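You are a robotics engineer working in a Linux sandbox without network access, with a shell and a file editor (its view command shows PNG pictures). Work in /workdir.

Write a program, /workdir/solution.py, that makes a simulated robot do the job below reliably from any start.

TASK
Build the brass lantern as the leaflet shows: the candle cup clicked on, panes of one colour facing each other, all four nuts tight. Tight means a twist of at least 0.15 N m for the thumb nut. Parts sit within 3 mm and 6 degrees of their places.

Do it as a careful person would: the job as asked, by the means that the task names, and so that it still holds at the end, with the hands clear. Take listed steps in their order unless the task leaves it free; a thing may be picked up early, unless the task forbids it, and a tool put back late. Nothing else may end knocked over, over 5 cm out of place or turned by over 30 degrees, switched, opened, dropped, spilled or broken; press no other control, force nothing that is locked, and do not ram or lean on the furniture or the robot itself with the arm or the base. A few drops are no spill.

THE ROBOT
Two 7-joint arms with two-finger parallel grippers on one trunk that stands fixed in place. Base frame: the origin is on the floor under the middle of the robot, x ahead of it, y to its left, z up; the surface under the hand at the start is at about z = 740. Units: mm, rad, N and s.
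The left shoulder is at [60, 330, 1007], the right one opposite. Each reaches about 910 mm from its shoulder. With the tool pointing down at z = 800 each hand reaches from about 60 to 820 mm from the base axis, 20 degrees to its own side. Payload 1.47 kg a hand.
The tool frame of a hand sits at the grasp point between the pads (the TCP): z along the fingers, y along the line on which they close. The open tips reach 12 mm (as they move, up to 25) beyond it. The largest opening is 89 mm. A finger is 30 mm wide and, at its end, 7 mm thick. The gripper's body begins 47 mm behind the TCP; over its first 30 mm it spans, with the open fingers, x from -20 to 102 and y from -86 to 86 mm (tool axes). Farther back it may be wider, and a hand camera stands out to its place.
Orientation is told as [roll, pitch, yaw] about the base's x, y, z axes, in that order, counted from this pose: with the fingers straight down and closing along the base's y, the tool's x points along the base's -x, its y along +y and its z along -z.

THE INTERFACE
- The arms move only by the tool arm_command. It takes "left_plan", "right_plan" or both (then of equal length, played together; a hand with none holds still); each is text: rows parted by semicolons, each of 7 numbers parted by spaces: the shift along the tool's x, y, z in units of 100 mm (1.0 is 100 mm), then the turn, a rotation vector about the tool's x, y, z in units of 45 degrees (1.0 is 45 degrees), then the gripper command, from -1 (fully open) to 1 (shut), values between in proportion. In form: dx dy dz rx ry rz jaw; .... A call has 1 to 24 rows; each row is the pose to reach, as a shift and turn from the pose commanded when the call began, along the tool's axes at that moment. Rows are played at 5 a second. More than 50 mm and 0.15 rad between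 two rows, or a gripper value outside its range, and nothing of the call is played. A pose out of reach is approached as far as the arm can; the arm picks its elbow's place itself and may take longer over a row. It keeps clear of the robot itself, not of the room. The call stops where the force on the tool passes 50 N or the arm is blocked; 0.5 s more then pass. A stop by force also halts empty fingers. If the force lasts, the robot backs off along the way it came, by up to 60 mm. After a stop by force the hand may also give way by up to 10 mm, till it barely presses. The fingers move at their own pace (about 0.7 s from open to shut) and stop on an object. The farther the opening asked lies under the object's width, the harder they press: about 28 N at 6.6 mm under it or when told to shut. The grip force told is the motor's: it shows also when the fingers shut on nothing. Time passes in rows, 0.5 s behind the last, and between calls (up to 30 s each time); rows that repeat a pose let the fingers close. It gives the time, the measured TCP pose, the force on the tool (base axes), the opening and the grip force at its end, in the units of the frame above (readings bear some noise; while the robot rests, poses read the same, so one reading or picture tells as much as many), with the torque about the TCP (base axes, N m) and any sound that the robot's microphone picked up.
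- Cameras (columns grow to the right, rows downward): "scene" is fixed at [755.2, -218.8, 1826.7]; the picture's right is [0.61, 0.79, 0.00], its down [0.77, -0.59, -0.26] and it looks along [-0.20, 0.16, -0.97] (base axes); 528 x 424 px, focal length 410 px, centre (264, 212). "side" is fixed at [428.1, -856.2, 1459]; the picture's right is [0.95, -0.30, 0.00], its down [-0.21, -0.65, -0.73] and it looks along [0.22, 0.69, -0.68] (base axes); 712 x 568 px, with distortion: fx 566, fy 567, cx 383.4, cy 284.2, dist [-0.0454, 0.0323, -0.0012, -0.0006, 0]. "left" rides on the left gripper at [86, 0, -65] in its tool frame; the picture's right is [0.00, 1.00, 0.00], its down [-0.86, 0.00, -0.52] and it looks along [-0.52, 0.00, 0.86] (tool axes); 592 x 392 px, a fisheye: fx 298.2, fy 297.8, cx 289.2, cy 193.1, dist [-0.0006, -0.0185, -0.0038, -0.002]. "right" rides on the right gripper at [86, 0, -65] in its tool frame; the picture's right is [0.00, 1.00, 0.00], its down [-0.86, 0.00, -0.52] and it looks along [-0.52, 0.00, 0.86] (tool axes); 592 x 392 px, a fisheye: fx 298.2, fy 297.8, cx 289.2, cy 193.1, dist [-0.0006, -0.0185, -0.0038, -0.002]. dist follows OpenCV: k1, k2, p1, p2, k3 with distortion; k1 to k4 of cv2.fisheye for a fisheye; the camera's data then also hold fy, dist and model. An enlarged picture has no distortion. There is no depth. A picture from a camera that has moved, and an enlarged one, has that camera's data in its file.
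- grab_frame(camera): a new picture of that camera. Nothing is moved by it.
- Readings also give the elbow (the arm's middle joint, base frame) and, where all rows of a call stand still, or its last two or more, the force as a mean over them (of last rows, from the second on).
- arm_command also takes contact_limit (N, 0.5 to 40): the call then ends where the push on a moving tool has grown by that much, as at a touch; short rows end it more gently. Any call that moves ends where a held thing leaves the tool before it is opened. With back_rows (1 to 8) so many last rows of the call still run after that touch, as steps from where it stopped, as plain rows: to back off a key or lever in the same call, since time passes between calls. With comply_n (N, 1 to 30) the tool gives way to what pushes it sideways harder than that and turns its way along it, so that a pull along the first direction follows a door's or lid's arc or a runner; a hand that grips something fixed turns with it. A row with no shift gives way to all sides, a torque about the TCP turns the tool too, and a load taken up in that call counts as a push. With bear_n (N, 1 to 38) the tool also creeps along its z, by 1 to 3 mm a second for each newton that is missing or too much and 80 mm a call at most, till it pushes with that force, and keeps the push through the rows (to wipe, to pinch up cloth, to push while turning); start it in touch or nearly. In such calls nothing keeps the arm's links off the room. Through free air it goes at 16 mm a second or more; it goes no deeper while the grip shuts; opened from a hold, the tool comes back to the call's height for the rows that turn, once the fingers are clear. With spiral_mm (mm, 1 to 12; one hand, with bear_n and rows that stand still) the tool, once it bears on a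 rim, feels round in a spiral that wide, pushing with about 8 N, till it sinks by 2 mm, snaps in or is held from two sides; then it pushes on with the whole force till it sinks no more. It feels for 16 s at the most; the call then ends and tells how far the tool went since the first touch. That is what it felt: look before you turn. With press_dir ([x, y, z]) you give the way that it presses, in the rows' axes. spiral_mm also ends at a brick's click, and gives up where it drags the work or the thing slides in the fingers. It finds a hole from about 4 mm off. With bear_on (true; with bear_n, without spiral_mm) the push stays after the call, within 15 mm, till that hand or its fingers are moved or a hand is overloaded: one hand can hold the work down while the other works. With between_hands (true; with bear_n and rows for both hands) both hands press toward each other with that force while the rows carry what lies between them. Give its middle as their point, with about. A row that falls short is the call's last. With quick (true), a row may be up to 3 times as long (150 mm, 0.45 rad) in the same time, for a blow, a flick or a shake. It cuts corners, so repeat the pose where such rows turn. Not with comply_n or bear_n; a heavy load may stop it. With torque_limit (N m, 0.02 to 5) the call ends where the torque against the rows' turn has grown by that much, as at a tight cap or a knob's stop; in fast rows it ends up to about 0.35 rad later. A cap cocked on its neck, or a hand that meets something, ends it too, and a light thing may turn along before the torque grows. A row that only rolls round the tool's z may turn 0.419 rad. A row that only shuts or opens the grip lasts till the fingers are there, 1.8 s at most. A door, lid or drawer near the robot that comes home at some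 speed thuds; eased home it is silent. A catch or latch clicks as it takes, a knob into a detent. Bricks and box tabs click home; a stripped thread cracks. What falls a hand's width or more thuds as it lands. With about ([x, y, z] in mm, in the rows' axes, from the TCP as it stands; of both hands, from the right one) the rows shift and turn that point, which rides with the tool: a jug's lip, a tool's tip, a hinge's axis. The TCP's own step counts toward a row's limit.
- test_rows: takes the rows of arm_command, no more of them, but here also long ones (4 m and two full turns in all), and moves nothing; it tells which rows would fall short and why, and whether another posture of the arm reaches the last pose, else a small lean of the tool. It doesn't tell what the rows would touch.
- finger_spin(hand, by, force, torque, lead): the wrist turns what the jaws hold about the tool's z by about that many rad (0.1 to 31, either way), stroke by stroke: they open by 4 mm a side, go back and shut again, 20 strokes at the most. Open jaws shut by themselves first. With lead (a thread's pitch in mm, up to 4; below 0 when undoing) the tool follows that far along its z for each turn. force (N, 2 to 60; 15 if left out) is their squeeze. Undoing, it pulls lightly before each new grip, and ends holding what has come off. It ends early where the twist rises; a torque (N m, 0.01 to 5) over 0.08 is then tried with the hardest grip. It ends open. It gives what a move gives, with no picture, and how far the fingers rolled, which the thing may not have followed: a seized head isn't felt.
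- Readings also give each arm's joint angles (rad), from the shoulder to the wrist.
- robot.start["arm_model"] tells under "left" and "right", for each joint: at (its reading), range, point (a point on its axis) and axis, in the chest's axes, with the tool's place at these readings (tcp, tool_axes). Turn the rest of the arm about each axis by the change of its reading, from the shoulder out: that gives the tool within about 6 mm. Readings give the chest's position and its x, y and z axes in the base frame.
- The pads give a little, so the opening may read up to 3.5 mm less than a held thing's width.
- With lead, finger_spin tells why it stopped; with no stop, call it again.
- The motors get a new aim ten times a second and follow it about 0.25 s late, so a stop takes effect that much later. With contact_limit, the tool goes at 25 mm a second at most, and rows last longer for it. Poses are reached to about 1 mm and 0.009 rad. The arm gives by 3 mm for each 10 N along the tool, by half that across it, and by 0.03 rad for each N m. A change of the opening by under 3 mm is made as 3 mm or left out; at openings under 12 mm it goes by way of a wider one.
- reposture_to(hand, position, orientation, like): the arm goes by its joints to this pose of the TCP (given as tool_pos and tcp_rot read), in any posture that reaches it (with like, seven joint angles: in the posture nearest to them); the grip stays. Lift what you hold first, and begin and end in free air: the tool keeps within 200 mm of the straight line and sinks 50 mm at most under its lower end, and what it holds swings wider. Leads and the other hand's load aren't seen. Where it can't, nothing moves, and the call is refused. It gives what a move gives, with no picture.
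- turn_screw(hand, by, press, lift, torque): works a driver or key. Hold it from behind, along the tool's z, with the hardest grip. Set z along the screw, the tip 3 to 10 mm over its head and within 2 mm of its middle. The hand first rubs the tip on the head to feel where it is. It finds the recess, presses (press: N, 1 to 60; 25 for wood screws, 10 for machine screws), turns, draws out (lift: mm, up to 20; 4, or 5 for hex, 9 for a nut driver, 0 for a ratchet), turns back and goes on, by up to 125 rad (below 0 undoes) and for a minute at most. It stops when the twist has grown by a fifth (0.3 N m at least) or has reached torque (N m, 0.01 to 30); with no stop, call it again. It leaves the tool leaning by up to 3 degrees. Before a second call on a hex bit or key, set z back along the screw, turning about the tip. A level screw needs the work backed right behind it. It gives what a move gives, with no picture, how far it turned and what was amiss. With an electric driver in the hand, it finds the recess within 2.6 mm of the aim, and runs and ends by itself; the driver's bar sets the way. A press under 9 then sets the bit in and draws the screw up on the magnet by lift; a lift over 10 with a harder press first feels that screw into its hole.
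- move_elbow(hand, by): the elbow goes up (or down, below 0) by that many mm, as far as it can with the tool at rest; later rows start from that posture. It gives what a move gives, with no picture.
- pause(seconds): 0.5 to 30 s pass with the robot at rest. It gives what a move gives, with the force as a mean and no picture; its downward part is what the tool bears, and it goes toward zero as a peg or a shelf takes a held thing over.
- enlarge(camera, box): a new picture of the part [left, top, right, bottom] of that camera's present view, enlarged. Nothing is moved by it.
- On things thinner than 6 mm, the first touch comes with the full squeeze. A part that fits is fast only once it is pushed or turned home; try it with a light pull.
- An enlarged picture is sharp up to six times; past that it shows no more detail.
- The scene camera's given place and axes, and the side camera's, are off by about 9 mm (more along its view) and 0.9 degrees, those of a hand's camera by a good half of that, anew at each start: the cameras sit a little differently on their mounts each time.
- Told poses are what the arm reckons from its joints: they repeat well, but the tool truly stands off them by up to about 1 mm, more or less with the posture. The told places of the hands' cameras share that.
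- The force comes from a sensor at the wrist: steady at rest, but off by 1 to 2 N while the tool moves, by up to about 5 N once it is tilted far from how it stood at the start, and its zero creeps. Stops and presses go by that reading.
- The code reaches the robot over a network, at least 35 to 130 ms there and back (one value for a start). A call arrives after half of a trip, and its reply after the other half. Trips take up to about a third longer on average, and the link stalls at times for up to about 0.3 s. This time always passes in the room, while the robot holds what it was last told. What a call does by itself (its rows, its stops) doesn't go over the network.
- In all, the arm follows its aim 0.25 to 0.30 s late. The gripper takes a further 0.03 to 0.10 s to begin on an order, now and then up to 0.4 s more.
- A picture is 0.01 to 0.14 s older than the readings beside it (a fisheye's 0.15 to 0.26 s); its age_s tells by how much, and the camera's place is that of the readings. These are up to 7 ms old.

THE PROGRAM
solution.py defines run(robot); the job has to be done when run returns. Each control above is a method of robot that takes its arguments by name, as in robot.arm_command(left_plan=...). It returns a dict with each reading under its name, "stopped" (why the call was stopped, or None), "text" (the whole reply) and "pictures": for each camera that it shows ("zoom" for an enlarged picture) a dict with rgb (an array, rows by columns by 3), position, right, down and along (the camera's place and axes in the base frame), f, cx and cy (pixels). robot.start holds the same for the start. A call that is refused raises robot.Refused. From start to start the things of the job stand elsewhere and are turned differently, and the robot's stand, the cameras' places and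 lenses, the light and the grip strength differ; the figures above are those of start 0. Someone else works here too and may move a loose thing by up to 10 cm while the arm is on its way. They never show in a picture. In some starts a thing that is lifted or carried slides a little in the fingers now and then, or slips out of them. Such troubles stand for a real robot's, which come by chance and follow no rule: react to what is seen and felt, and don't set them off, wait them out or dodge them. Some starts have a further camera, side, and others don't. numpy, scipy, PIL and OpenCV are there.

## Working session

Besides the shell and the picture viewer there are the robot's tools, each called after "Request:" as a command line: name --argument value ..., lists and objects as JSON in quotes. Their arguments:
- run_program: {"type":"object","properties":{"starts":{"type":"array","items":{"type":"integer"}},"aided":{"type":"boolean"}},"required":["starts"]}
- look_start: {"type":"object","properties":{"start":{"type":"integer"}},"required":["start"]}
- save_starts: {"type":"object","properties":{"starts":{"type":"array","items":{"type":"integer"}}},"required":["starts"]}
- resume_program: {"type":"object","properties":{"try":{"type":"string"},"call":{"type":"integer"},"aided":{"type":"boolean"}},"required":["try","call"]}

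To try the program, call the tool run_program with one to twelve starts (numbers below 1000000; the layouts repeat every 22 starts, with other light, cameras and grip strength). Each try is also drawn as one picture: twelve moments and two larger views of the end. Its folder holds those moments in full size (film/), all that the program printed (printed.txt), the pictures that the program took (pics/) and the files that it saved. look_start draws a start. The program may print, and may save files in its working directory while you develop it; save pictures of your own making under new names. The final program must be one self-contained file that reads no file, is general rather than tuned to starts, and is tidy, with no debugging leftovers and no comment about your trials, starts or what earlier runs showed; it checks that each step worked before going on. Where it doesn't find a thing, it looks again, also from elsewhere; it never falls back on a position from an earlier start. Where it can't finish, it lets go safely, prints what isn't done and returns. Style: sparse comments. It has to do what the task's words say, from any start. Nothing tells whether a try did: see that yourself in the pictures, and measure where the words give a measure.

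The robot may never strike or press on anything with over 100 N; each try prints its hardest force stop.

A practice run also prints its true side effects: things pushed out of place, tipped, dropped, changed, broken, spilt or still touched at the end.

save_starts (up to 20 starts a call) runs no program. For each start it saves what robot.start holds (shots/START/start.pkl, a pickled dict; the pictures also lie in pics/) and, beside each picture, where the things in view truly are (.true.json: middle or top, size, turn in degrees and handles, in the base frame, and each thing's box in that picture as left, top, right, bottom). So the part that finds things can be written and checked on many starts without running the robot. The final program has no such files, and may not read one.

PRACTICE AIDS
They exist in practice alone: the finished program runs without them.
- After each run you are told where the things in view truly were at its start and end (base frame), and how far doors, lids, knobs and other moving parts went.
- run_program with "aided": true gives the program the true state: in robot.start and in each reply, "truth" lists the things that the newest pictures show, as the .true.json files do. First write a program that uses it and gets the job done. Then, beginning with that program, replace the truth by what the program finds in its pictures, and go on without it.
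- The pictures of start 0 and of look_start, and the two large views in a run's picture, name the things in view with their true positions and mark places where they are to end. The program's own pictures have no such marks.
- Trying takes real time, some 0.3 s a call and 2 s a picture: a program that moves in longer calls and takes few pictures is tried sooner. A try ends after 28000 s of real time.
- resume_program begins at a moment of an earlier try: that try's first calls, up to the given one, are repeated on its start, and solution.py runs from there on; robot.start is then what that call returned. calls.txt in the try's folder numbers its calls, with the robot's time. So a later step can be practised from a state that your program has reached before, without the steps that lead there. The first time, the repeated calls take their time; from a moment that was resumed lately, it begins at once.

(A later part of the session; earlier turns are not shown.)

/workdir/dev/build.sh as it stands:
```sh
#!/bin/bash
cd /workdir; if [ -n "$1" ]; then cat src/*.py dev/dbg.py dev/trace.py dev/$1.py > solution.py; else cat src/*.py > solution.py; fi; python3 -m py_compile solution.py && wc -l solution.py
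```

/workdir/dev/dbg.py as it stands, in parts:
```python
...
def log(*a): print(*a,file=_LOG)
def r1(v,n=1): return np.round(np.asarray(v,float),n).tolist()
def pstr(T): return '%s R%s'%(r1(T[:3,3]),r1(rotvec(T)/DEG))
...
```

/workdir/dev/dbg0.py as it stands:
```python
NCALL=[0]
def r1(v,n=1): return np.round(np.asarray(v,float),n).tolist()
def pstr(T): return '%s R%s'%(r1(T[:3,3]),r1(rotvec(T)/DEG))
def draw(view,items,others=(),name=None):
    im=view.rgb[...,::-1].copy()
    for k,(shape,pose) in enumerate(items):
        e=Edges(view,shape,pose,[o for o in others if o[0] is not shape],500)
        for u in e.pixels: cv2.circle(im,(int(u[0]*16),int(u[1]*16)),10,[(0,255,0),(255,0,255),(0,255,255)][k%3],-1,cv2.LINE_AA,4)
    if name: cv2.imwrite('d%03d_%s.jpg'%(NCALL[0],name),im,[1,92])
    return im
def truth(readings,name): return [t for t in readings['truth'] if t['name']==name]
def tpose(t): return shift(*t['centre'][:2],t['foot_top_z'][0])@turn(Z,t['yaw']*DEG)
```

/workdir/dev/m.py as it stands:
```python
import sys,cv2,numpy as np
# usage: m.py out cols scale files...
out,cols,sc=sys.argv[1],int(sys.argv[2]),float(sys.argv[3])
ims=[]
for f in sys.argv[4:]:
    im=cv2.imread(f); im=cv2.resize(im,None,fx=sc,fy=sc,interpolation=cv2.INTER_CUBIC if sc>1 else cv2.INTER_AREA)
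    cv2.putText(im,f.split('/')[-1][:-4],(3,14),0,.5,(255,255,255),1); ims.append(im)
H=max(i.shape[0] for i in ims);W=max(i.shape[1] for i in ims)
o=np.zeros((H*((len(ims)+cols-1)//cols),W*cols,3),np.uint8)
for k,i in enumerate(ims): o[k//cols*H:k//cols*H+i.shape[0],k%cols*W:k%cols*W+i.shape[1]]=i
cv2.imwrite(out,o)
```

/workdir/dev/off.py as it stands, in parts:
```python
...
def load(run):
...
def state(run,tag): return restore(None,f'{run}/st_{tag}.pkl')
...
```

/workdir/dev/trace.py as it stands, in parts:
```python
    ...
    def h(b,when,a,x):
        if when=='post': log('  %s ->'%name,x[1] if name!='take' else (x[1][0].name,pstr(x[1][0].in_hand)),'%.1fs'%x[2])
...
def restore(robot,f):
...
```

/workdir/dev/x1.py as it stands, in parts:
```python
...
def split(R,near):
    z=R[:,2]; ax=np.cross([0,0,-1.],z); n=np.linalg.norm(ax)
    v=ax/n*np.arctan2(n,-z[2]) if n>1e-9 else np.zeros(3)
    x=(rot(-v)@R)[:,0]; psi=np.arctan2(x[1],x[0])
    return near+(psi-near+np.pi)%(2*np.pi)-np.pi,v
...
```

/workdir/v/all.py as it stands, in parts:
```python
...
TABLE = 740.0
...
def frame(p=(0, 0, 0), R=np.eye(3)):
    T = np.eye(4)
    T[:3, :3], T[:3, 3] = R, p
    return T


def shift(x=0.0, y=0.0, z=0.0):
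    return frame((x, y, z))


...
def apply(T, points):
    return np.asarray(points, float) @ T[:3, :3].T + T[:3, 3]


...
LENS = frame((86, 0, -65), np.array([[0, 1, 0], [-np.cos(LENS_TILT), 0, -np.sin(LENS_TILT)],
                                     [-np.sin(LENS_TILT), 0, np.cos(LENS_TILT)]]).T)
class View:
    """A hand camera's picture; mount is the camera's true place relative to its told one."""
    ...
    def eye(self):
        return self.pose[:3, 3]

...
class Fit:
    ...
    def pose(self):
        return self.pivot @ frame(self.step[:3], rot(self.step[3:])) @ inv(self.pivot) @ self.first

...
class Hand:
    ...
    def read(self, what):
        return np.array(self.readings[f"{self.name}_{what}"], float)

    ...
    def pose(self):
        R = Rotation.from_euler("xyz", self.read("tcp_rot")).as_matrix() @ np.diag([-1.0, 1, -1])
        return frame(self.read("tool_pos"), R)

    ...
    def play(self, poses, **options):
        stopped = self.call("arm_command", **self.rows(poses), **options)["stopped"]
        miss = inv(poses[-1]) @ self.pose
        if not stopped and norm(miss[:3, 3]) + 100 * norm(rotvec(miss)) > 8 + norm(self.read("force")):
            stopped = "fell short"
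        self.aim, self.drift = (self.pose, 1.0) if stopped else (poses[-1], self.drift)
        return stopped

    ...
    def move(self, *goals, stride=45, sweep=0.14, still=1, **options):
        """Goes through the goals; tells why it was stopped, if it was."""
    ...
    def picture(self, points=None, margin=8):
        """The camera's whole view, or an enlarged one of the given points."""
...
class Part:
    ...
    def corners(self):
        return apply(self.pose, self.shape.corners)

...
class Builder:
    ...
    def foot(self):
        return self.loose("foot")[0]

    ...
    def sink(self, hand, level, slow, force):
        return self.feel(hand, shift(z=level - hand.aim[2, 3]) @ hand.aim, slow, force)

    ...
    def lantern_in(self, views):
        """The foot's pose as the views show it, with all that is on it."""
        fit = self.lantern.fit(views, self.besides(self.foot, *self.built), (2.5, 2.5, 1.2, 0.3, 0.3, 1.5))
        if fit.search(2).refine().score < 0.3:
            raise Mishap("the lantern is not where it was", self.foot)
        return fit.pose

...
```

```bash
cd /workdir; awk '/STEP 10 /,/STEP 11 /' runs/016_start7/log.txt | grep -v "plan\|take\|===" | sed 's/ op[^ ]* q\[[^]]*\]//' | cut -c1-190 | sed -n 8,70p
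```

```text
  feel -> 0.0 2.5s
  #277 483s/792 l arm_c n1  -> [616.0, 330.4, 820.1] F[-0.1, 0.1, 0.1] T[-0.03, 0.01, 0.01]  e[-0.1, 0.3, -0.3][-0.1, 0.12, 0.05]
  #278 485s/794 l arm_c n3  -> [615.6, 330.4, 855.0] F[0.2, -0.2, -0.7] T[0.02, 0.03, 0.01]  e[-0.5, 0.3, -0.4][-0.1, 0.12, -0.07]
  #279 488s/799 l arm_c n16  -> [534.4, 29.1, 977.7] F[0.0, -0.1, -0.3] T[0.0, -0.01, 0.01]  e[-0.0, 0.1, -0.4][0.01, 0.12, -0.06]
  lantern [569.9, -4.8, 739.8] R[-0.2, -0.0, 44.6] score 0.60 step [1.8, 1.3, 0.4] [-0.24, 0.06, -0.02] truth d[1.3, -1.7, -0.5] yaw -45.0 tilt 0 z[740.0, 892.0]
  lantern [567.7, -3.4, 742.4] R[0.2, -0.2, 44.7] score 0.55 step [-1.0, 1.9, 2.5] [0.12, -0.25, 0.05] truth d[1.7, 0.5, -0.2] yaw -45.0 tilt 0 z[740.0, 892.0]
  load score [0.73, 0.74] step [-2.69, 0.09, -2.81] [0.27, 0.32, -0.2] doubt [0.12, 0.05, 0.12] [0.09, 0.17, 0.08]
  RELERR pane [0.6, -0.4, -0.2] tilt 0 est 0.5
  #282 490s/805 l arm_c n1  -> [535.8, 33.5, 975.2] F[-0.2, -0.2, -0.4] T[0.0, -0.03, 0.02]  e[-0.3, -0.2, -0.2][-0.26, 0.1, 0.05]
  #283 492s/807 l arm_c n3 {'contact_limit': 4} -> [536.2, 33.6, 957.3] F[0.0, 0.1, -0.1] T[-0.03, 0.0, 0.02]  e[0.1, -0.0, -0.1][-0.26, 0.1, 0.05]
  lantern [569.8, -4.6, 740.0] R[-0.3, -0.0, 44.7] score 0.54 step [0.1, 0.1, 0.2] [-0.25, 0.09, 0.06] truth d[1.7, 0.5, -0.2] yaw -45.0 tilt 0 z[740.0, 892.0]
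  #285 493s/810 l arm_c n2  -> [535.3, 34.2, 950.5] F[0.1, -0.1, 0.0] T[0.01, 0.02, 0.02]  e[-0.8, 0.3, -0.0][-0.15, 0.0, -0.01]
  #286 495s/815 l arm_c n8 {'contact_limit': 7} -> [534.7, 33.3, 932.0] F[-1.7, -2.4, 0.4] T[-0.16, 0.09, -0.01]  e[-1.2, -0.7, -0.5][0.05, 0.0, -0.01]
  feel -> 0.0 4.4s
  lantern [569.6, -4.5, 739.7] R[-0.3, -0.1, 44.6] score 0.61 step [-0.2, 0.1, -0.3] [-0.25, 0.04, -0.07] truth d[1.7, 0.8, -0.0] yaw -45.0 tilt 0 z[740.0, 892.0]
  lantern [567.8, -3.3, 742.3] R[0.2, -0.2, 44.7] score 0.57 step [-0.9, 1.6, 2.6] [0.11, -0.27, 0.07] truth d[1.4, 0.7, -0.3] yaw -45.0 tilt 0 z[740.0, 892.0]
  load score [0.71, 0.71] step [-0.06, 0.07, 0.3] [0.02, -0.22, -0.0] doubt [0.12, 0.06, 0.12] [0.1, 0.2, 0.09]
  RELERR pane [0.0, -0.2, 0.2] tilt 0 est 0.3
  thread -> None 7.0s
  #289 498s/824 l arm_c n2 {'contact_limit': 12} -> [535.2, 32.5, 874.7] F[-3.2, -3.4, 1.7] T[0.01, -0.04, 0.01]  e[-0.7, -1.5, 0.1][0.25, -0.2, -0.12]
  feel -> 0.0 6.9s
  #290 499s/827 l arm_c n4 {'contact_limit': 5} -> [535.0, 32.5, 871.1] F[-2.4, -2.8, 1.5] T[-0.02, 0.02, 0.0] ['stopped in row 3'] e[-0.9, -1.5, 5.5][0.25, -0.2, -0.01]
  feel -> 5.473790003399432 3.0s
  lower -> None 9.8s
  #291 501s/829 l arm_c n1  -> [535.1, 32.5, 871.1] F[-0.2, -0.1, 0.1] T[0.0, -0.03, 0.02]  e[0.1, 0.0, 0.0][-0.0, 0.0, 0.0]
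  #292 502s/831 l arm_c n5  -> [535.6, 34.2, 931.0] F[-0.2, 0.0, 0.0] T[-0.01, -0.03, 0.01]  e[0.6, 1.7, -0.3][-0.0, -0.0, 0.0]
  lantern [569.9, -4.5, 739.5] R[-0.2, -0.1, 44.6] score 0.61 step [0.1, -0.3, -0.2] [-0.22, 0.03, -0.05] truth d[1.4, 0.7, -0.3] yaw -45.0 tilt 0 z[740.0, 892.0]
  lantern [567.7, -3.5, 742.5] R[0.2, -0.2, 44.7] score 0.56 step [-1.0, 1.5, 2.8] [0.09, -0.25, 0.04] truth d[1.4, 0.7, -0.3] yaw -45.0 tilt 0 z[740.0, 892.0]
  confirm pane [0.73] best 0.73 [0.0, 0.6, -0.1] R[0.4, -0.0, -0.1] n [99, 116] truth d[1.2, 0.4, -0.5] yaw -135.0 tilt 0 z[800.0, 872.0]
STEP 11 fit_on ('pane', 'orange')
```

```bash
cd /workdir; awk '/STEP 11 /,/STEP 12 /' runs/016_start7/log.txt | grep -v "take\|===\|feel" | sed 's/ op[^ ]* q\[[^]]*\]//; s/ T\[[^]]*\]//; s/truth d/d/; s/ tilt 0 z.*//;s/ doubt.*//' | cut -c1-170 | sed -n 9,72p
```

```text
  #299 512s/841 l arm_c n1  -> [550.0, 335.2, 819.8] F[-0.1, -0.1, 0.1]  e[-0.2, -0.3, -0.4][-0.16, 0.13, -0.15]
  #300 513s/843 l arm_c n3  -> [550.5, 335.3, 854.9] F[-0.1, 0.1, -0.2]  e[0.3, -0.2, -0.3][-0.17, 0.02, -0.15]
  #301 516s/847 l arm_c n14  -> [542.6, 160.1, 992.5] F[0.3, -0.1, -0.5]  e[0.3, 0.6, -0.2][0.04, -0.08, 0.1]
  #302 520s/851 l arm_c n14  -> [533.8, -38.9, 978.4] F[0.0, -0.3, -0.2]  e[0.4, -0.1, 0.1][-0.08, -0.13, 0.07]
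  lantern [568.9, -7.2, 739.7] R[0.0, 0.0, 44.6] score 0.56 step [-2.4, -1.9, -0.0] [0.02, 0.02, -0.03] d[1.4, 0.7, -0.3] yaw -45.0
  lantern [567.7, -3.3, 742.3] R[0.2, -0.2, 44.7] score 0.60 step [1.5, 3.5, 2.6] [0.11, -0.25, 0.06] d[1.0, -2.2, -0.3] yaw -45.0
  load score [0.69, 0.69] step [-1.74, 0.03, -2.7] [0.23, -0.06, -0.02]
  RELERR pane [-0.7, -0.7, -0.4] tilt 0 est 0.4
  #305 521s/856 l arm_c n3  -> [534.9, -43.8, 950.4] F[0.1, -0.1, -0.1]  e[0.2, -0.3, -0.2][0.2, 0.01, 0.12]
  #306 523s/860 l arm_c n8 {'contact_limit': 7} -> [534.8, -44.3, 944.5] F[-0.3, 0.1, 0.9] ['stopped in row 6'] e[0.0, -0.7, 12.0][-0.22, -0.52, 0.09]
  lantern [569.2, -6.9, 739.6] R[-0.0, 0.0, 44.6] score 0.58 step [0.5, 0.0, -0.1] [0.01, 0.04, 0.01] d[1.0, -2.2, -0.3] yaw -45.0
  lantern [567.8, -3.4, 742.3] R[0.2, -0.2, 44.7] score 0.58 step [1.1, 3.4, 2.6] [0.08, -0.25, 0.07] d[1.3, -1.9, -0.4] yaw -45.0
  load score [0.66, 0.66] step [0.14, 0.07, -0.1] [0.05, -0.02, -0.12]
  RELERR pane [-0.4, -0.3, -0.2] tilt 0 est 0.5
  !! thread the pane didn't enter its grooves
MISHAP 308 try 1 the pane didn't enter its grooves
  #309 525s/867 l arm_c n4  -> [535.1, -44.0, 975.8] F[-0.1, -0.2, -0.2]  e[0.3, 0.3, 0.0][0.37, 0.36, -0.0]
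  plan left pane [534.0, -42.8, 942.0] ('cost 0.12', '[1.6, 0.1, 69.8] R[179.7, -0.2, 0.1]', 19, 'pick', [78.02, 1.28, -0.12, 0.0], [-0.0, -0.0, -1.0], 'place', [110.01, 
  #310 526s/869 l arm_c n5  -> [534.7, -43.2, 975.1] F[0.1, -0.2, -0.2]  e[-0.3, -0.3, -0.3][-0.05, 0.14, -0.28]
  lantern [569.1, -7.2, 739.7] R[0.0, 0.1, 44.6] score 0.59 step [-0.3, -0.2, 0.1] [0.05, 0.05, -0.03] d[1.3, -1.9, -0.4] yaw -45.0
  lantern [567.8, -3.3, 742.3] R[0.2, -0.2, 44.7] score 0.58 step [1.3, 3.7, 2.6] [0.12, -0.27, 0.08] d[1.2, -2.2, -0.3] yaw -45.0
  load score [0.69, 0.69] step [0.05, 0.02, -0.12] [0.07, 0.01, 0.06]
  RELERR pane [0.1, -0.7, -0.6] tilt 1 est 0.2
  #313 528s/874 l arm_c n3  -> [534.2, -43.3, 949.8] F[-0.1, -0.1, -0.1]  e[-0.8, -0.0, -0.6][-0.03, 0.06, -0.32]
  #314 530s/878 l arm_c n8 {'contact_limit': 7} -> [534.3, -42.3, 942.1] F[0.0, 0.0, -0.4] ['stopped in row 6'] e[-0.4, 1.0, 9.9][0.02, 0.16, 0.3]
  lantern [568.8, -7.1, 739.4] R[0.0, 0.0, 44.6] score 0.62 step [-0.2, 0.3, -0.3] [0.04, 0.02, 0.05] d[1.2, -2.2, -0.3] yaw -45.0
  lantern [567.8, -3.1, 742.1] R[0.2, -0.2, 44.7] score 0.57 step [1.7, 3.4, 2.7] [0.11, -0.24, 0.07] d[0.9, -2.1, -0.6] yaw -45.0
  load score [0.67, 0.67] step [-0.23, 0.05, 0.43] [-0.01, -0.04, -0.07]
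  RELERR pane [-0.3, -0.4, 0.1] tilt 1 est 0.3
  !! thread the pane didn't enter its grooves
MISHAP 316 try 2 the pane didn't enter its grooves
  #317 532s/886 l arm_c n5  -> [534.5, -42.7, 975.9] F[0.0, -0.3, -0.2]  e[0.2, -0.4, 0.2][-0.08, -0.08, -0.0]
  plan left pane [533.0, -41.6, 941.8] ('cost 0.10', '[1.8, 0.2, 70.1] R[179.7, -0.2, 0.2]', 19, 'pick', [78.87, 1.28, -0.13, 0.01], [-0.01, -0.01, -1.0], 'place', [109.9
  #318 534s/889 l arm_c n5  -> [535.0, -43.4, 975.0] F[0.0, -0.1, -0.1]  e[0.2, -0.0, -0.5][-0.26, -0.04, -0.3]
  lantern [569.3, -7.3, 740.0] R[-0.0, 0.0, 44.6] score 0.57 step [0.2, -0.5, 0.6] [0.01, 0.04, -0.03] d[0.9, -2.1, -0.6] yaw -45.0
  lantern [567.7, -3.3, 742.3] R[0.2, -0.2, 44.7] score 0.60 step [1.3, 3.9, 2.3] [0.11, -0.24, 0.07] d[1.4, -2.3, 0.0] yaw -45.0
  load score [0.68, 0.68] step [0.38, 0.12, -0.6] [0.06, 0.04, 0.08]
  RELERR pane [-0.0, 0.0, 0.3] tilt 1 est 0.2
  #321 535s/895 l arm_c n3  -> [536.0, -43.9, 950.3] F[-1.5, 1.3, -0.2]  e[-0.4, 0.5, -0.2][0.1, 0.22, 0.17]
  #322 537s/900 l arm_c n8 {'contact_limit': 7} -> [536.5, -43.7, 944.8] F[-2.6, 2.2, 0.3] ['stopped in row 5'] e[0.3, 0.5, 12.4][0.15, 0.22, 0.11]
  lantern [569.1, -7.3, 739.7] R[-0.0, 0.0, 44.6] score 0.58 step [-0.2, 0.2, -0.3] [0.01, 0.02, 0.02] d[1.4, -2.3, 0.0] yaw -45.0
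  lantern [567.8, -3.3, 742.3] R[0.2, -0.2, 44.7] score 0.58 step [1.5, 3.7, 2.6] [0.08, -0.25, 0.06] d[1.2, -2.3, -0.3] yaw -45.0
  load score [0.66, 0.68] step [-0.02, 0.03, 0.19] [0.05, -0.03, -0.05]
  RELERR pane [0.3, -0.0, 0.4] tilt 1 est 0.4
  !! thread the pane didn't enter its grooves
MISHAP 324 try 3 the pane didn't enter its grooves
  #325 539s/908 l arm_c n4  -> [536.9, -44.6, 976.0] F[0.2, -0.2, -0.2]  e[0.4, -0.9, 0.3][-0.29, -0.28, -0.0]
  plan left pane [535.6, -43.9, 942.3] ('cost 0.18', '[1.4, 0.4, 69.7] R[179.6, -0.2, 0.2]', 19, 'pick', [76.51, 1.29, -0.13, 0.01], [-0.0, -0.01, -1.0], 'place', [110.02
  #326 540s/912 l arm_c n5  -> [534.2, -42.7, 974.8] F[-0.1, -0.2, -0.1]  e[-0.7, 0.4, -0.6][0.2, 0.26, -0.32]
  lantern [569.2, -7.4, 739.7] R[-0.0, 0.0, 44.6] score 0.60 step [-0.0, -0.1, -0.0] [0.01, 0.04, 0.01] d[1.2, -2.3, -0.3] yaw -45.0
  lantern [567.8, -3.2, 742.4] R[0.2, -0.2, 44.7] score 0.57 step [1.5, 3.8, 2.7] [0.13, -0.28, 0.08] d[1.2, -2.4, -0.3] yaw -45.0
  load score [0.69, 0.63] step [0.03, -0.03, -0.11] [0.07, -0.0, -0.04]
  RELERR pane [-0.5, -0.5, 0.3] tilt 1 est 0.2
  #329 542s/918 l arm_c n3  -> [534.0, -41.6, 949.9] F[-0.2, -0.3, -0.3]  e[0.3, 0.3, -0.4][0.01, -0.04, -0.28]
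  #330 544s/923 l arm_c n8 {'contact_limit': 7} -> [534.1, -41.4, 932.5] F[-0.1, -0.1, -0.1]  e[0.3, 0.4, 0.3][0.0, -0.03, -0.19]
  lantern [569.1, -7.0, 739.8] R[-0.0, 0.0, 44.6] score 0.59 step [0.2, 0.4, 0.1] [-0.0, 0.0, -0.04] d[1.2, -2.4, -0.3] yaw -45.0
  lantern [567.7, -3.6, 742.4] R[0.2, -0.2, 44.7] score 0.57 step [1.1, 3.3, 2.6] [0.07, -0.24, 0.1] d[1.1, -2.0, -0.2] yaw -45.0
  load score [0.66, 0.66] step [-0.03, -0.07, 0.04] [-0.14, -0.47, -0.01]
  RELERR pane [-0.2, 0.1, -0.2] tilt 1 est 0.5
  thread -> None 8.8s
  #333 547s/935 l arm_c n2 {'contact_limit': 12} -> [534.2, -41.6, 874.9] F[-0.1, 0.2, -0.2]  e[0.4, 0.2, 0.2][0.0, -0.03, -0.19]
  #334 549s/939 l arm_c n4 {'contact_limit': 5} -> [534.3, -41.7, 870.6] F[-0.1, -0.1, 0.8] ['stopped in row 4'] e[0.5, 0.1, 4.9][0.09, 0.05, -0.19]
  lower -> None 12.6s
  #335 550s/941 l arm_c n1  -> [534.3, -41.7, 870.5] F[-0.3, 0.1, 0.4]  e[0.0, 0.0, -0.1][-0.0, -0.0, -0.0]
```

```bash
cd /workdir; cat > dev/t19.py <<'EOF'
exec(open('/workdir/dev/off.py').read())
run='016_start7'
for tag in ('m308','m316','m324','fit12'):
    b=state(run,tag); h=b.hands[0]; p=h.load or [q for q in b.built if q.colour=='orange'][0]
    print(tag,'tcp',r1(h.pose[:3,3]),'part',r1(p.middle),'foot',r1(b.foot.middle),pstr(b.foot.pose))
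    for t in ST['truth']:
        if t['name'] in('orange pane','lantern foot','corner post') and t['centre'][1]<100: print('    ',t['name'],t['centre'],t['yaw'],t['tilt'])
print([pstr(h.mount) for h in b.hands])
EOF
python3 dev/t19.py; ls runs/016_start7/d30[0-9]*; python3 dev/m.py v/a.png 2 1 runs/016_start7/d308_load0.jpg runs/016_start7/d308_load1.jpg
```

```text
m308 tcp [534.8, -44.3, 944.5] part [535.2, -44.3, 909.4] foot [569.3, -6.9, 815.6] [569.2, -6.9, 739.6] R[-0.0, 0.0, 44.6]
     lantern foot [568.0, -5.0, 816.0] -45.0 0
     corner post [497.0, -5.0, 819.0] -44.0 0
     orange pane [534.0, -43.0, 910.0] 135.0 0
     corner post [567.0, -76.0, 819.0] -45.0 0
     corner post [639.0, -6.0, 819.0] -45.0 0
     corner post [568.0, 66.0, 819.0] -45.0 0
m316 tcp [534.3, -42.3, 942.1] part [533.9, -42.6, 906.5] foot [568.9, -7.1, 815.4] [568.8, -7.1, 739.4] R[0.0, 0.0, 44.6]
     lantern foot [568.0, -5.0, 816.0] -45.0 0
     corner post [497.0, -5.0, 819.0] -44.0 0
     orange pane [533.0, -41.0, 907.0] 135.0 1
     corner post [568.0, -76.0, 819.0] -45.0 0
     corner post [639.0, -6.0, 819.0] -45.0 0
     corner post [568.0, 66.0, 819.0] -45.0 0
m324 tcp [536.5, -43.7, 944.8] part [536.4, -44.4, 910.1] foot [569.2, -7.3, 815.7] [569.1, -7.3, 739.7] R[-0.0, 0.0, 44.6]
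     lantern foot [568.0, -5.0, 816.0] -45.0 0
     corner post [497.0, -5.0, 819.0] -44.0 0
     orange pane [535.0, -42.0, 910.0] 135.0 1
     corner post [568.0, -76.0, 819.0] -45.0 0
     corner post [639.0, -6.0, 819.0] -45.0 0
     corner post [568.0, 66.0, 819.0] -45.0 0
fit12 tcp [533.6, -42.2, 931.1] part [533.5, -42.1, 835.8] foot [569.1, -7.0, 815.8] [569.1, -7.0, 739.8] R[-0.0, 0.0, 44.6]
     lantern foot [568.0, -5.0, 816.0] -45.0 0
     corner post [497.0, -5.0, 819.0] -44.0 0
     orange pane [533.0, -41.0, 836.0] 134.0 0
     corner post [568.0, -76.0, 819.0] -45.0 0
     corner post [639.0, -6.0, 819.0] -45.0 0
     corner post [568.0, 66.0, 819.0] -45.0 0
['[-1.3, 6.5, -10.1] R[0.2, -0.1, -0.2]', '[-9.6, -1.8, 5.8] R[0.2, -0.5, -0.1]']
runs/016_start7/d304_load0.jpg
runs/016_start7/d304_load1.jpg
runs/016_start7/d308_load0.jpg
runs/016_start7/d308_load1.jpg
```

View /workdir/v/a.png

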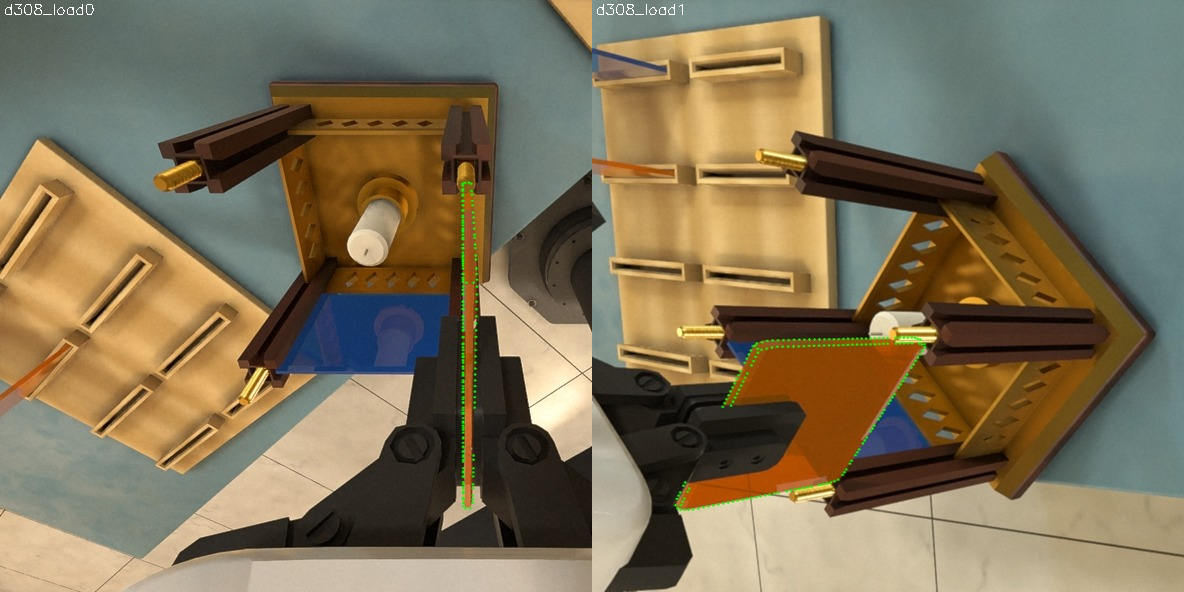

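```bash
cd /workdir; cat > dev/t20.py <<'EOF'
exec(open('/workdir/dev/off.py').read())
for s in range(20):
    st=pickle.load(open(f'/workdir/shots/{s}/start.pkl','rb')); out=[]
    for h in('left','right'):
        v=View(st['pictures'][h],np.eye(4))
        R=Rotation.from_euler('xyz',st[h+'_tcp_rot']).as_matrix()@np.diag([-1.,1,-1]); T=frame(st[h+'_tool_pos'],R)
        out.append(pstr(inv(T)@v.told@frame(R=LENS[:3,:3].T)))
    print(s,out)
EOF
python3 dev/t20.py; grep -n "LENS" src/*.py | wc -l
```

```text
0 ['[86.2, -0.1, -64.8] R[0.0, -0.0, 0.1]', '[86.5, -0.3, -64.9] R[0.0, -0.0, 0.1]']
1 ['[86.0, 0.0, -65.0] R[-0.0, 0.1, 0.0]', '[86.4, 0.3, -64.6] R[-0.0, 0.1, 0.0]']
2 ['[86.6, -0.4, -65.2] R[-0.0, 0.1, 0.0]', '[85.2, -0.4, -62.5] R[-0.1, 0.1, 0.0]']
3 ['[85.8, 0.2, -64.6] R[0.0, 0.0, -0.1]', '[85.9, -0.6, -65.1] R[0.0, 0.0, -0.1]']
4 ['[87.1, -0.3, -64.8] R[-0.1, -0.0, -0.0]', '[86.8, -0.3, -64.5] R[-0.1, -0.0, -0.0]']
5 ['[86.1, 0.3, -64.7] R[0.1, 0.1, 0.0]', '[85.8, -0.2, -64.7] R[0.0, 0.1, 0.0]']
6 ['[86.4, 0.3, -64.9] R[0.0, 0.2, -0.0]', '[85.8, 0.4, -64.9] R[0.0, 0.1, -0.1]']
7 ['[88.3, 0.3, -64.2] R[-0.0, 0.1, -0.1]', '[86.3, 0.7, -65.1] R[-0.1, 0.1, -0.1]']
8 ['[86.6, -0.4, -64.9] R[0.0, 0.1, -0.0]', '[86.8, 0.0, -65.1] R[0.0, 0.1, -0.0]']
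9 ['[86.5, 0.3, -64.9] R[0.0, 0.1, 0.0]', '[86.4, 0.8, -64.7] R[0.0, 0.1, 0.1]']
10 ['[86.6, -0.2, -65.2] R[-0.0, 0.2, -0.0]', '[86.5, 0.4, -64.6] R[-0.0, 0.2, -0.0]']
11 ['[86.2, -0.3, -64.9] R[0.1, 0.1, -0.0]', '[86.5, -0.2, -65.2] R[0.1, 0.1, -0.0]']
12 ['[86.3, 0.3, -65.0] R[-0.2, 0.0, 0.0]', '[85.9, 0.3, -64.8] R[-0.1, 0.0, 0.1]']
13 ['[86.1, -0.2, -64.6] R[-0.1, 0.2, 0.1]', '[85.7, 0.1, -65.1] R[-0.1, 0.2, 0.1]']
14 ['[86.0, 0.0, -65.1] R[-0.1, 0.1, 0.0]', '[85.5, -0.1, -64.9] R[-0.1, 0.2, 0.0]']
15 ['[86.1, 0.2, -64.7] R[-0.1, -0.1, 0.2]', '[86.3, -0.3, -64.9] R[-0.0, -0.0, 0.1]']
16 ['[86.7, -0.2, -64.8] R[-0.1, -0.1, 0.0]', '[86.8, 0.2, -65.2] R[-0.1, -0.0, -0.0]']
17 ['[86.5, -0.4, -65.1] R[-0.1, 0.0, 0.1]', '[86.7, -0.6, -65.0] R[-0.1, 0.1, 0.0]']
18 ['[86.5, 0.7, -65.0] R[-0.1, 0.0, 0.1]', '[86.1, 0.5, -65.2] R[-0.0, 0.1, 0.1]']
19 ['[86.7, 0.2, -65.3] R[-0.1, 0.0, -0.1]', '[86.9, 0.3, -64.9] R[-0.1, -0.0, -0.0]']
13
```

```bash
cd /workdir; cat > dev/t20.py <<'EOF'
exec(open('/workdir/dev/off.py').read())
import re
for s in (2,4,7,12):
    run=f'016_start{s}'; last={}; at={}
    L=[(int(m[1]),m[2],json.loads(m[3])) for m in re.finditer(r'#(\d+) \S+ ([lr]) .*?-> (\[[^]]*\])',open(f'/workdir/runs/{run}/log.txt').read())]
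    fs=[f for f in sorted(glob.glob(f'/workdir/runs/{run}/pics/*.png'),key=lambda f:int(f.split('/')[-1].split('_')[0])) if '/000_' not in f]
    rows=[l.split() for l in open(f'/workdir/runs/{run}/views.txt')]
    D={'left':[],'right':[]}
    for r,f in zip(rows[::-1],fs[::-1]):
        n=int(r[0]); p=[l for l in L if l[0]<n and l[1]==r[1][0]][-1][2]; d=json.load(open(f[:-3]+'json'))
        R=np.array([d['right'],d['down'],d['along']]).T@LENS[:3,:3].T
        D[r[1]].append(R.T@(np.array(d['position'])-p))
    print(s,[(h,r1(np.mean(v,0),2),r1(np.std(v,0),2)) for h,v in D.items()])
print(json.load(open(f[:-3]+'json')))
EOF
python3 dev/t20.py; grep -n "LENS" src/*.py | cut -c1-150
```

```text
2 [('left', [86.35, 0.07, -64.96], [0.24, 0.21, 0.14]), ('right', [84.42, -0.25, -62.46], [0.28, 0.37, 0.18])]
4 [('left', [86.9, 0.08, -64.6], [0.19, 0.19, 0.18]), ('right', [86.15, -0.03, -64.84], [0.25, 0.29, 0.21])]
7 [('left', [88.16, -0.06, -63.77], [0.33, 0.31, 0.16]), ('right', [86.43, -0.33, -64.87], [0.4, 0.34, 0.21])]
12 [('left', [86.39, -0.26, -64.81], [0.34, 0.27, 0.19]), ('right', [86.67, -0.17, -64.56], [0.3, 0.35, 0.26])]
{'position': [620.4, 394.8, 1038.6], 'right': [0.9856, 0.1693, -0.0013], 'down': [0.1583, -0.919, 0.361], 'along': [0.0599, -0.3561, -0.9325], 'f': 298.2, 'cx': 289.2, 'cy': 193.1, 'fy': 297.8, 'dist': [-0.0006, -0.0185, -0.0038, -0.002], 'model': 'fisheye', 'age_s': 0.18}
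src/d_fit.py:3:LENS_TILT = 31.2 * DEG
src/d_fit.py:4:LENS = frame((86, 0, -65), np.array([[0, 1, 0], [-np.cos(LENS_TILT), 0, -np.sin(LENS_TILT)],
src/d_fit.py:5:                                     [-np.sin(LENS_TILT), 0, np.cos(LENS_TILT)]]).T)
src/d_fit.py:18:        self.tool = self.told @ inv(LENS)
src/e_hand.py:171:        right, down, along, position = (T @ LENS)[:3].T
src/e_hand.py:192:    mean.pose, mean.fingers, mean.maps = LENS, [], {}
src/e_hand.py:194:    seen, told = (inv(LENS) @ fingers.pose)[:3, 3], inv(LENS)[:3, 3]
src/e_hand.py:228:    mean.pose = LENS @ mount
src/e_hand.py:230:    return inv(LENS) @ inv(fingers.pose) @ LENS @ mount if fingers.score > 0.6 else mount
src/g_plan.py:99:        eye = (picks[i] @ shift(z=-HOVER) @ LENS)[:3, 3]
src/g_plan.py:124:    camera = T @ LENS
src/g_plan.py:135:        T = camera @ turn(Z, roll * DEG) @ turn(Y, aside * DEG) @ turn(X, -up * DEG) @ inv(LENS)
src/h_job.py:301:        along = abs(unit(((poses @ LENS)[:, :3, 3] - self.foot.middle) * [1, 1, 0]) @ hand.aim[:3, 0])
```

```bash
cd /workdir; cat > dev/t20.py <<'EOF'
exec(open('/workdir/dev/off.py').read())
import re
A=[]
for s in (2,4,7,12,5,9):
    run=f'016_start{s}'
    L=[(int(m[1]),m[2],json.loads(m[3]),json.loads(m[4])) for m in re.finditer(r'#(\d+) \S+ ([lr]) .*?-> (\[[^]]*\]).* e(\[[^]]*\])',open(f'/workdir/runs/{run}/log.txt').read())]
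    fs=[f for f in sorted(glob.glob(f'/workdir/runs/{run}/pics/*.png'),key=lambda f:int(f.split('/')[-1].split('_')[0])) if '/000_' not in f]
    rows=[l.split() for l in open(f'/workdir/runs/{run}/views.txt')]
    D={'left':[],'right':[]}
    for r,f in zip(rows[::-1],fs[::-1]):
        n=int(r[0]); l=[l for l in L if l[0]<n and l[1]==r[1][0]][-1]; d=json.load(open(f[:-3]+'json'))
        if n-l[0]>1 or norm(l[3])>1.5: continue
        R=np.array([d['right'],d['down'],d['along']]).T@LENS[:3,:3].T
        D[r[1]].append(np.r_[R.T@(np.array(d['position'])-l[2]),R.T@l[3]])
    for v in D.values():
        v=np.array(v); v[:,:3]-=v[:,:3].mean(0); A.append(v)
A=np.vstack(A); print(len(A),'cam-reading',r1(A[:,:3].std(0),2),'reading-aim',r1(A[:,3:].std(0),2),'cam-aim',r1((A[:,:3]+A[:,3:]).std(0),2))
EOF
python3 dev/t20.py
```

```text
626 cam-reading [0.3, 0.3, 0.2] reading-aim [0.42, 0.42, 0.37] cam-aim [0.48, 0.51, 0.41]
```

```bash
cd /workdir; cat > dev/e7.py <<'EOF'
def run(robot):
    try:
        b=restore(robot,'016_start7/st_m80.pkl'); h=b.hands[1]; part=h.load
        h.move(shift(z=15)@h.aim,still=2); A=h.aim
        for d in (0,.3,.6,.9,1.2,1.5,1.2,.9,.6,0):
            h.play([shift(d,0,0)@A]*2); p0=h.pose[:3,3]
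            v=h.picture(b.foot.corners[b.foot.corners[:,2]<TABLE+40],12); T=Builder.lantern_in(b,[v])
            log('>> cmd',d,'read',r1(p0-A[:3,3],2),'after',r1(h.pose[:3,3]-A[:3,3],2),'cam',r1(v.tool[:3,3]-A[:3,3],2),'seen',r1(apply(inv(T),v.tool[:3,3])@b.foot.pose[:3,:3].T+b.foot.pose[:3,3]-A[:3,3],2))
        C=shift(566.2-A[0,3],-5.2-A[1,3],0)@A
        for d in ((0,0),(.7,0),(1.4,0),(2.2,0),(3.2,0),(-1.4,0),(-2.2,0),(0,1.4),(0,-1.4),(0,2.4)):
            h.move(shift(*d,-6)@C,still=2); f0=h.read('force'); t0=h.read('torque')
            s=b.sink(h,840,(10,),12); log('>> d',d,'short',r1(s),r1(h.pose[:3,3]),'F',r1(h.read('force')-f0))
            if s>2:
                h.play([shift(z=-3)@h.aim]*3); log('>>    pressed',r1(h.pose[:3,3]),'F',r1(h.read('force')-f0),'T',r1(h.read('torque')-t0,2))
                h.play([shift(z=-3)@h.aim]*3); log('>>    pressed',r1(h.pose[:3,3]),'F',r1(h.read('force')-f0),'T',r1(h.read('torque')-t0,2))
            h.move(shift(z=858-h.aim[2,3])@h.aim,stride=8,still=2)
        v=h.picture(b.foot.corners); log('>>',b.readings['truth'][:3])
    except Exception as e:
        log(_tb.format_exc()); print(_tb.format_exc()[-500:])
EOF
dev/build.sh e7
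```

```text
1979 solution.py
```

Request:
resume_program --try "016_start7" --call 80 --aided true

```text
start 7: the program ran to its end; ended at 253 s after 64 calls; force stops 0; side effects: lamp candle is still touched; picture: runs/017_start7/film.png
truly, at the start (base frame, mm): lantern foot middle [732.0, -29.0, 816.0], turned -10.0 degrees; short candle middle [590.0, -169.0, 779.0], turned 54.0 degrees; corner post middle [706.0, -237.0, 804.0], turned -87.0 degrees; pierced panel middle [543.0, 214.0, 767.0], turned -95.0 degrees; orange pane middle [551.0, 334.0, 785.0], turned -95.0 degrees; corner post middle [702.0, -172.0, 804.0], turned -87.0 degrees; pierced panel middle [609.0, 209.0, 767.0], turned -95.0 degrees; blue pane middle [620.0, 328.0, 785.0], turned -95.0 degrees; corner post middle [633.0, -176.0, 804.0], turned -87.0 degrees; pierced panel middle [674.0, 203.0, 767.0], turned -95.0 degrees; orange pane middle [682.0, 323.0, 785.0], turned -95.0 degrees; corner post middle [636.0, -242.0, 804.0], turned -87.0 degrees; pierced panel middle [740.0, 198.0, 767.0], turned -95.0 degrees; blue pane middle [748.0, 318.0, 785.0], turned -95.0 degrees; domed roof middle [680.0, -381.0, 786.0], turned -87.0 degrees; candle cup middle [527.0, -200.0, 762.0], turned -84.0 degrees
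truly, at the end (base frame, mm): lantern foot middle [568.0, -5.0, 816.0], turned -45.0 degrees; short candle middle [566.0, -3.0, 829.0], turned 68.0 degrees; corner post middle [706.0, -237.0, 804.0], turned -87.0 degrees; pierced panel middle [543.0, 214.0, 767.0], turned -95.0 degrees; orange pane middle [551.0, 334.0, 785.0], turned -95.0 degrees; corner post middle [702.0, -172.0, 804.0], turned -87.0 degrees; pierced panel middle [609.0, 209.0, 767.0], turned -95.0 degrees; blue pane middle [620.0, 328.0, 785.0], turned -95.0 degrees; corner post middle [633.0, -176.0, 804.0], turned -87.0 degrees; pierced panel middle [674.0, 203.0, 767.0], turned -95.0 degrees; orange pane middle [682.0, 323.0, 785.0], turned -95.0 degrees; corner post middle [636.0, -242.0, 804.0], turned -87.0 degrees; pierced panel middle [740.0, 198.0, 767.0], turned -95.0 degrees; blue pane middle [748.0, 318.0, 785.0], turned -95.0 degrees; domed roof middle [680.0, -381.0, 786.0], turned -87.0 degrees; candle cup middle [568.0, -5.0, 778.0], turned -99.0 degrees
```

```bash
cd /workdir; grep ">>" runs/017_start7/log.txt | cut -c1-200
```

```text
>> cmd 0 read [0.1, -0.1, 0.1] after [0.1, -0.1, 0.1] cam [0.23, 0.61, 0.01] seen [0.43, 0.73, 0.34]
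>> cmd 0.3 read [0.0, -0.1, 0.0] after [0.0, -0.1, 0.0] cam [0.23, 0.61, 0.02] seen [0.42, 0.73, 0.3]
>> cmd 0.6 read [0.0, -0.1, 0.0] after [0.0, -0.1, 0.0] cam [0.23, 0.61, 0.01] seen [0.43, 0.74, 0.31]
>> cmd 0.9 read [1.1, -0.1, 0.2] after [1.1, -0.1, 0.2] cam [1.71, 0.81, -0.07] seen [2.03, 0.9, 0.34]
>> cmd 1.2 read [1.1, -0.1, 0.2] after [1.1, -0.1, 0.2] cam [1.71, 0.81, -0.07] seen [1.83, 0.91, 0.26]
>> cmd 1.5 read [1.1, -0.1, 0.2] after [1.1, -0.1, 0.2] cam [1.71, 0.81, -0.07] seen [1.84, 0.9, 0.24]
>> cmd 1.2 read [1.1, -0.1, 0.2] after [1.1, -0.1, 0.2] cam [1.7, 0.8, -0.06] seen [1.83, 0.89, 0.24]
>> cmd 0.9 read [1.1, -0.1, 0.2] after [1.1, -0.1, 0.2] cam [1.7, 0.81, -0.06] seen [1.83, 0.88, 0.23]
>> cmd 0.6 read [1.1, -0.1, 0.2] after [1.1, -0.1, 0.2] cam [1.71, 0.81, -0.07] seen [1.85, 0.88, 0.25]
>> cmd 0 read [-0.1, -0.1, 0.1] after [-0.1, -0.1, 0.1] cam [0.24, 0.9, -0.09] seen [0.3, 0.73, 0.13]
>> d (0, 0) short 0.0 [566.5, -5.4, 839.6] F [-0.2, -1.2, 0.5]
>> d (0.7, 0) short 0.0 [566.8, -5.4, 839.9] F [0.0, -0.5, 0.3]
>> d (1.4, 0) short 8.2 [567.6, -5.2, 848.2] F [-0.4, -0.6, 0.5]
>>    pressed [567.8, -5.2, 848.2] F [-2.4, -2.3, 5.4] T [-0.09, 0.11, 0.02]
>>    pressed [567.5, -5.5, 841.5] F [-0.5, -0.7, -0.3] T [-0.04, 0.03, 0.01]
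>> d (2.2, 0) short 8.9 [568.8, -5.1, 848.9] F [-0.6, -0.3, 0.3]
>>    pressed [568.8, -5.0, 848.8] F [-2.5, -1.1, 4.7] T [-0.01, 0.07, -0.01]
>>    pressed [568.8, -4.9, 848.7] F [-4.6, -2.9, 9.6] T [-0.18, 0.14, -0.03]
>> d (3.2, 0) short 8.9 [568.8, -5.4, 848.9] F [-0.6, -0.4, 0.2]
>>    pressed [568.8, -5.1, 848.8] F [-2.5, -1.4, 4.6] T [-0.08, 0.08, -0.01]
>>    pressed [568.8, -4.8, 848.4] F [-4.7, -3.2, 9.3] T [-0.15, 0.17, -0.02]
>> d (-1.4, 0) short 9.3 [565.8, -4.2, 849.3] F [0.8, 0.0, 1.1]
>>    pressed [565.7, -4.4, 849.2] F [0.3, -0.3, 4.5] T [0.01, 0.04, 0.0]
>>    pressed [565.8, -4.3, 849.1] F [-0.3, -1.9, 8.8] T [-0.05, 0.12, 0.01]
>> d (-2.2, 0) short 9.4 [564.8, -5.5, 849.4] F [1.1, -0.4, 0.7]
>>    pressed [564.4, -5.5, 849.3] F [1.0, -1.3, 4.4] T [-0.03, -0.01, -0.01]
>>    pressed [564.7, -5.6, 849.2] F [0.2, -1.5, 8.1] T [0.05, 0.04, -0.01]
>> d (0, 1.4) short 0.0 [569.1, -4.0, 842.8] F [4.8, 0.2, 2.4]
>> d (0, -1.4) short 0.0 [567.9, -5.1, 848.0] F [0.0, -0.3, 10.3]
>> d (0, 2.4) short 9.1 [567.0, -2.7, 849.1] F [0.6, -1.0, 1.0]
>>    pressed [567.1, -2.3, 849.0] F [0.4, -2.2, 4.7] T [-0.13, 0.03, 0.02]
>>    pressed [567.4, -2.4, 848.8] F [0.5, -2.4, 8.1] T [-0.13, 0.05, 0.02]
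>> [{'name': 'lantern foot', 'centre': [568.0, -5.0, 816.0], 'size': [140.0, 140.0, 152.0], 'yaw': -45.0, 'tilt': 0, 'foot_top_z': [740.0, 892.0]}, {'name': 'short candle', 'centre': [566.0, -3.0, 829
```

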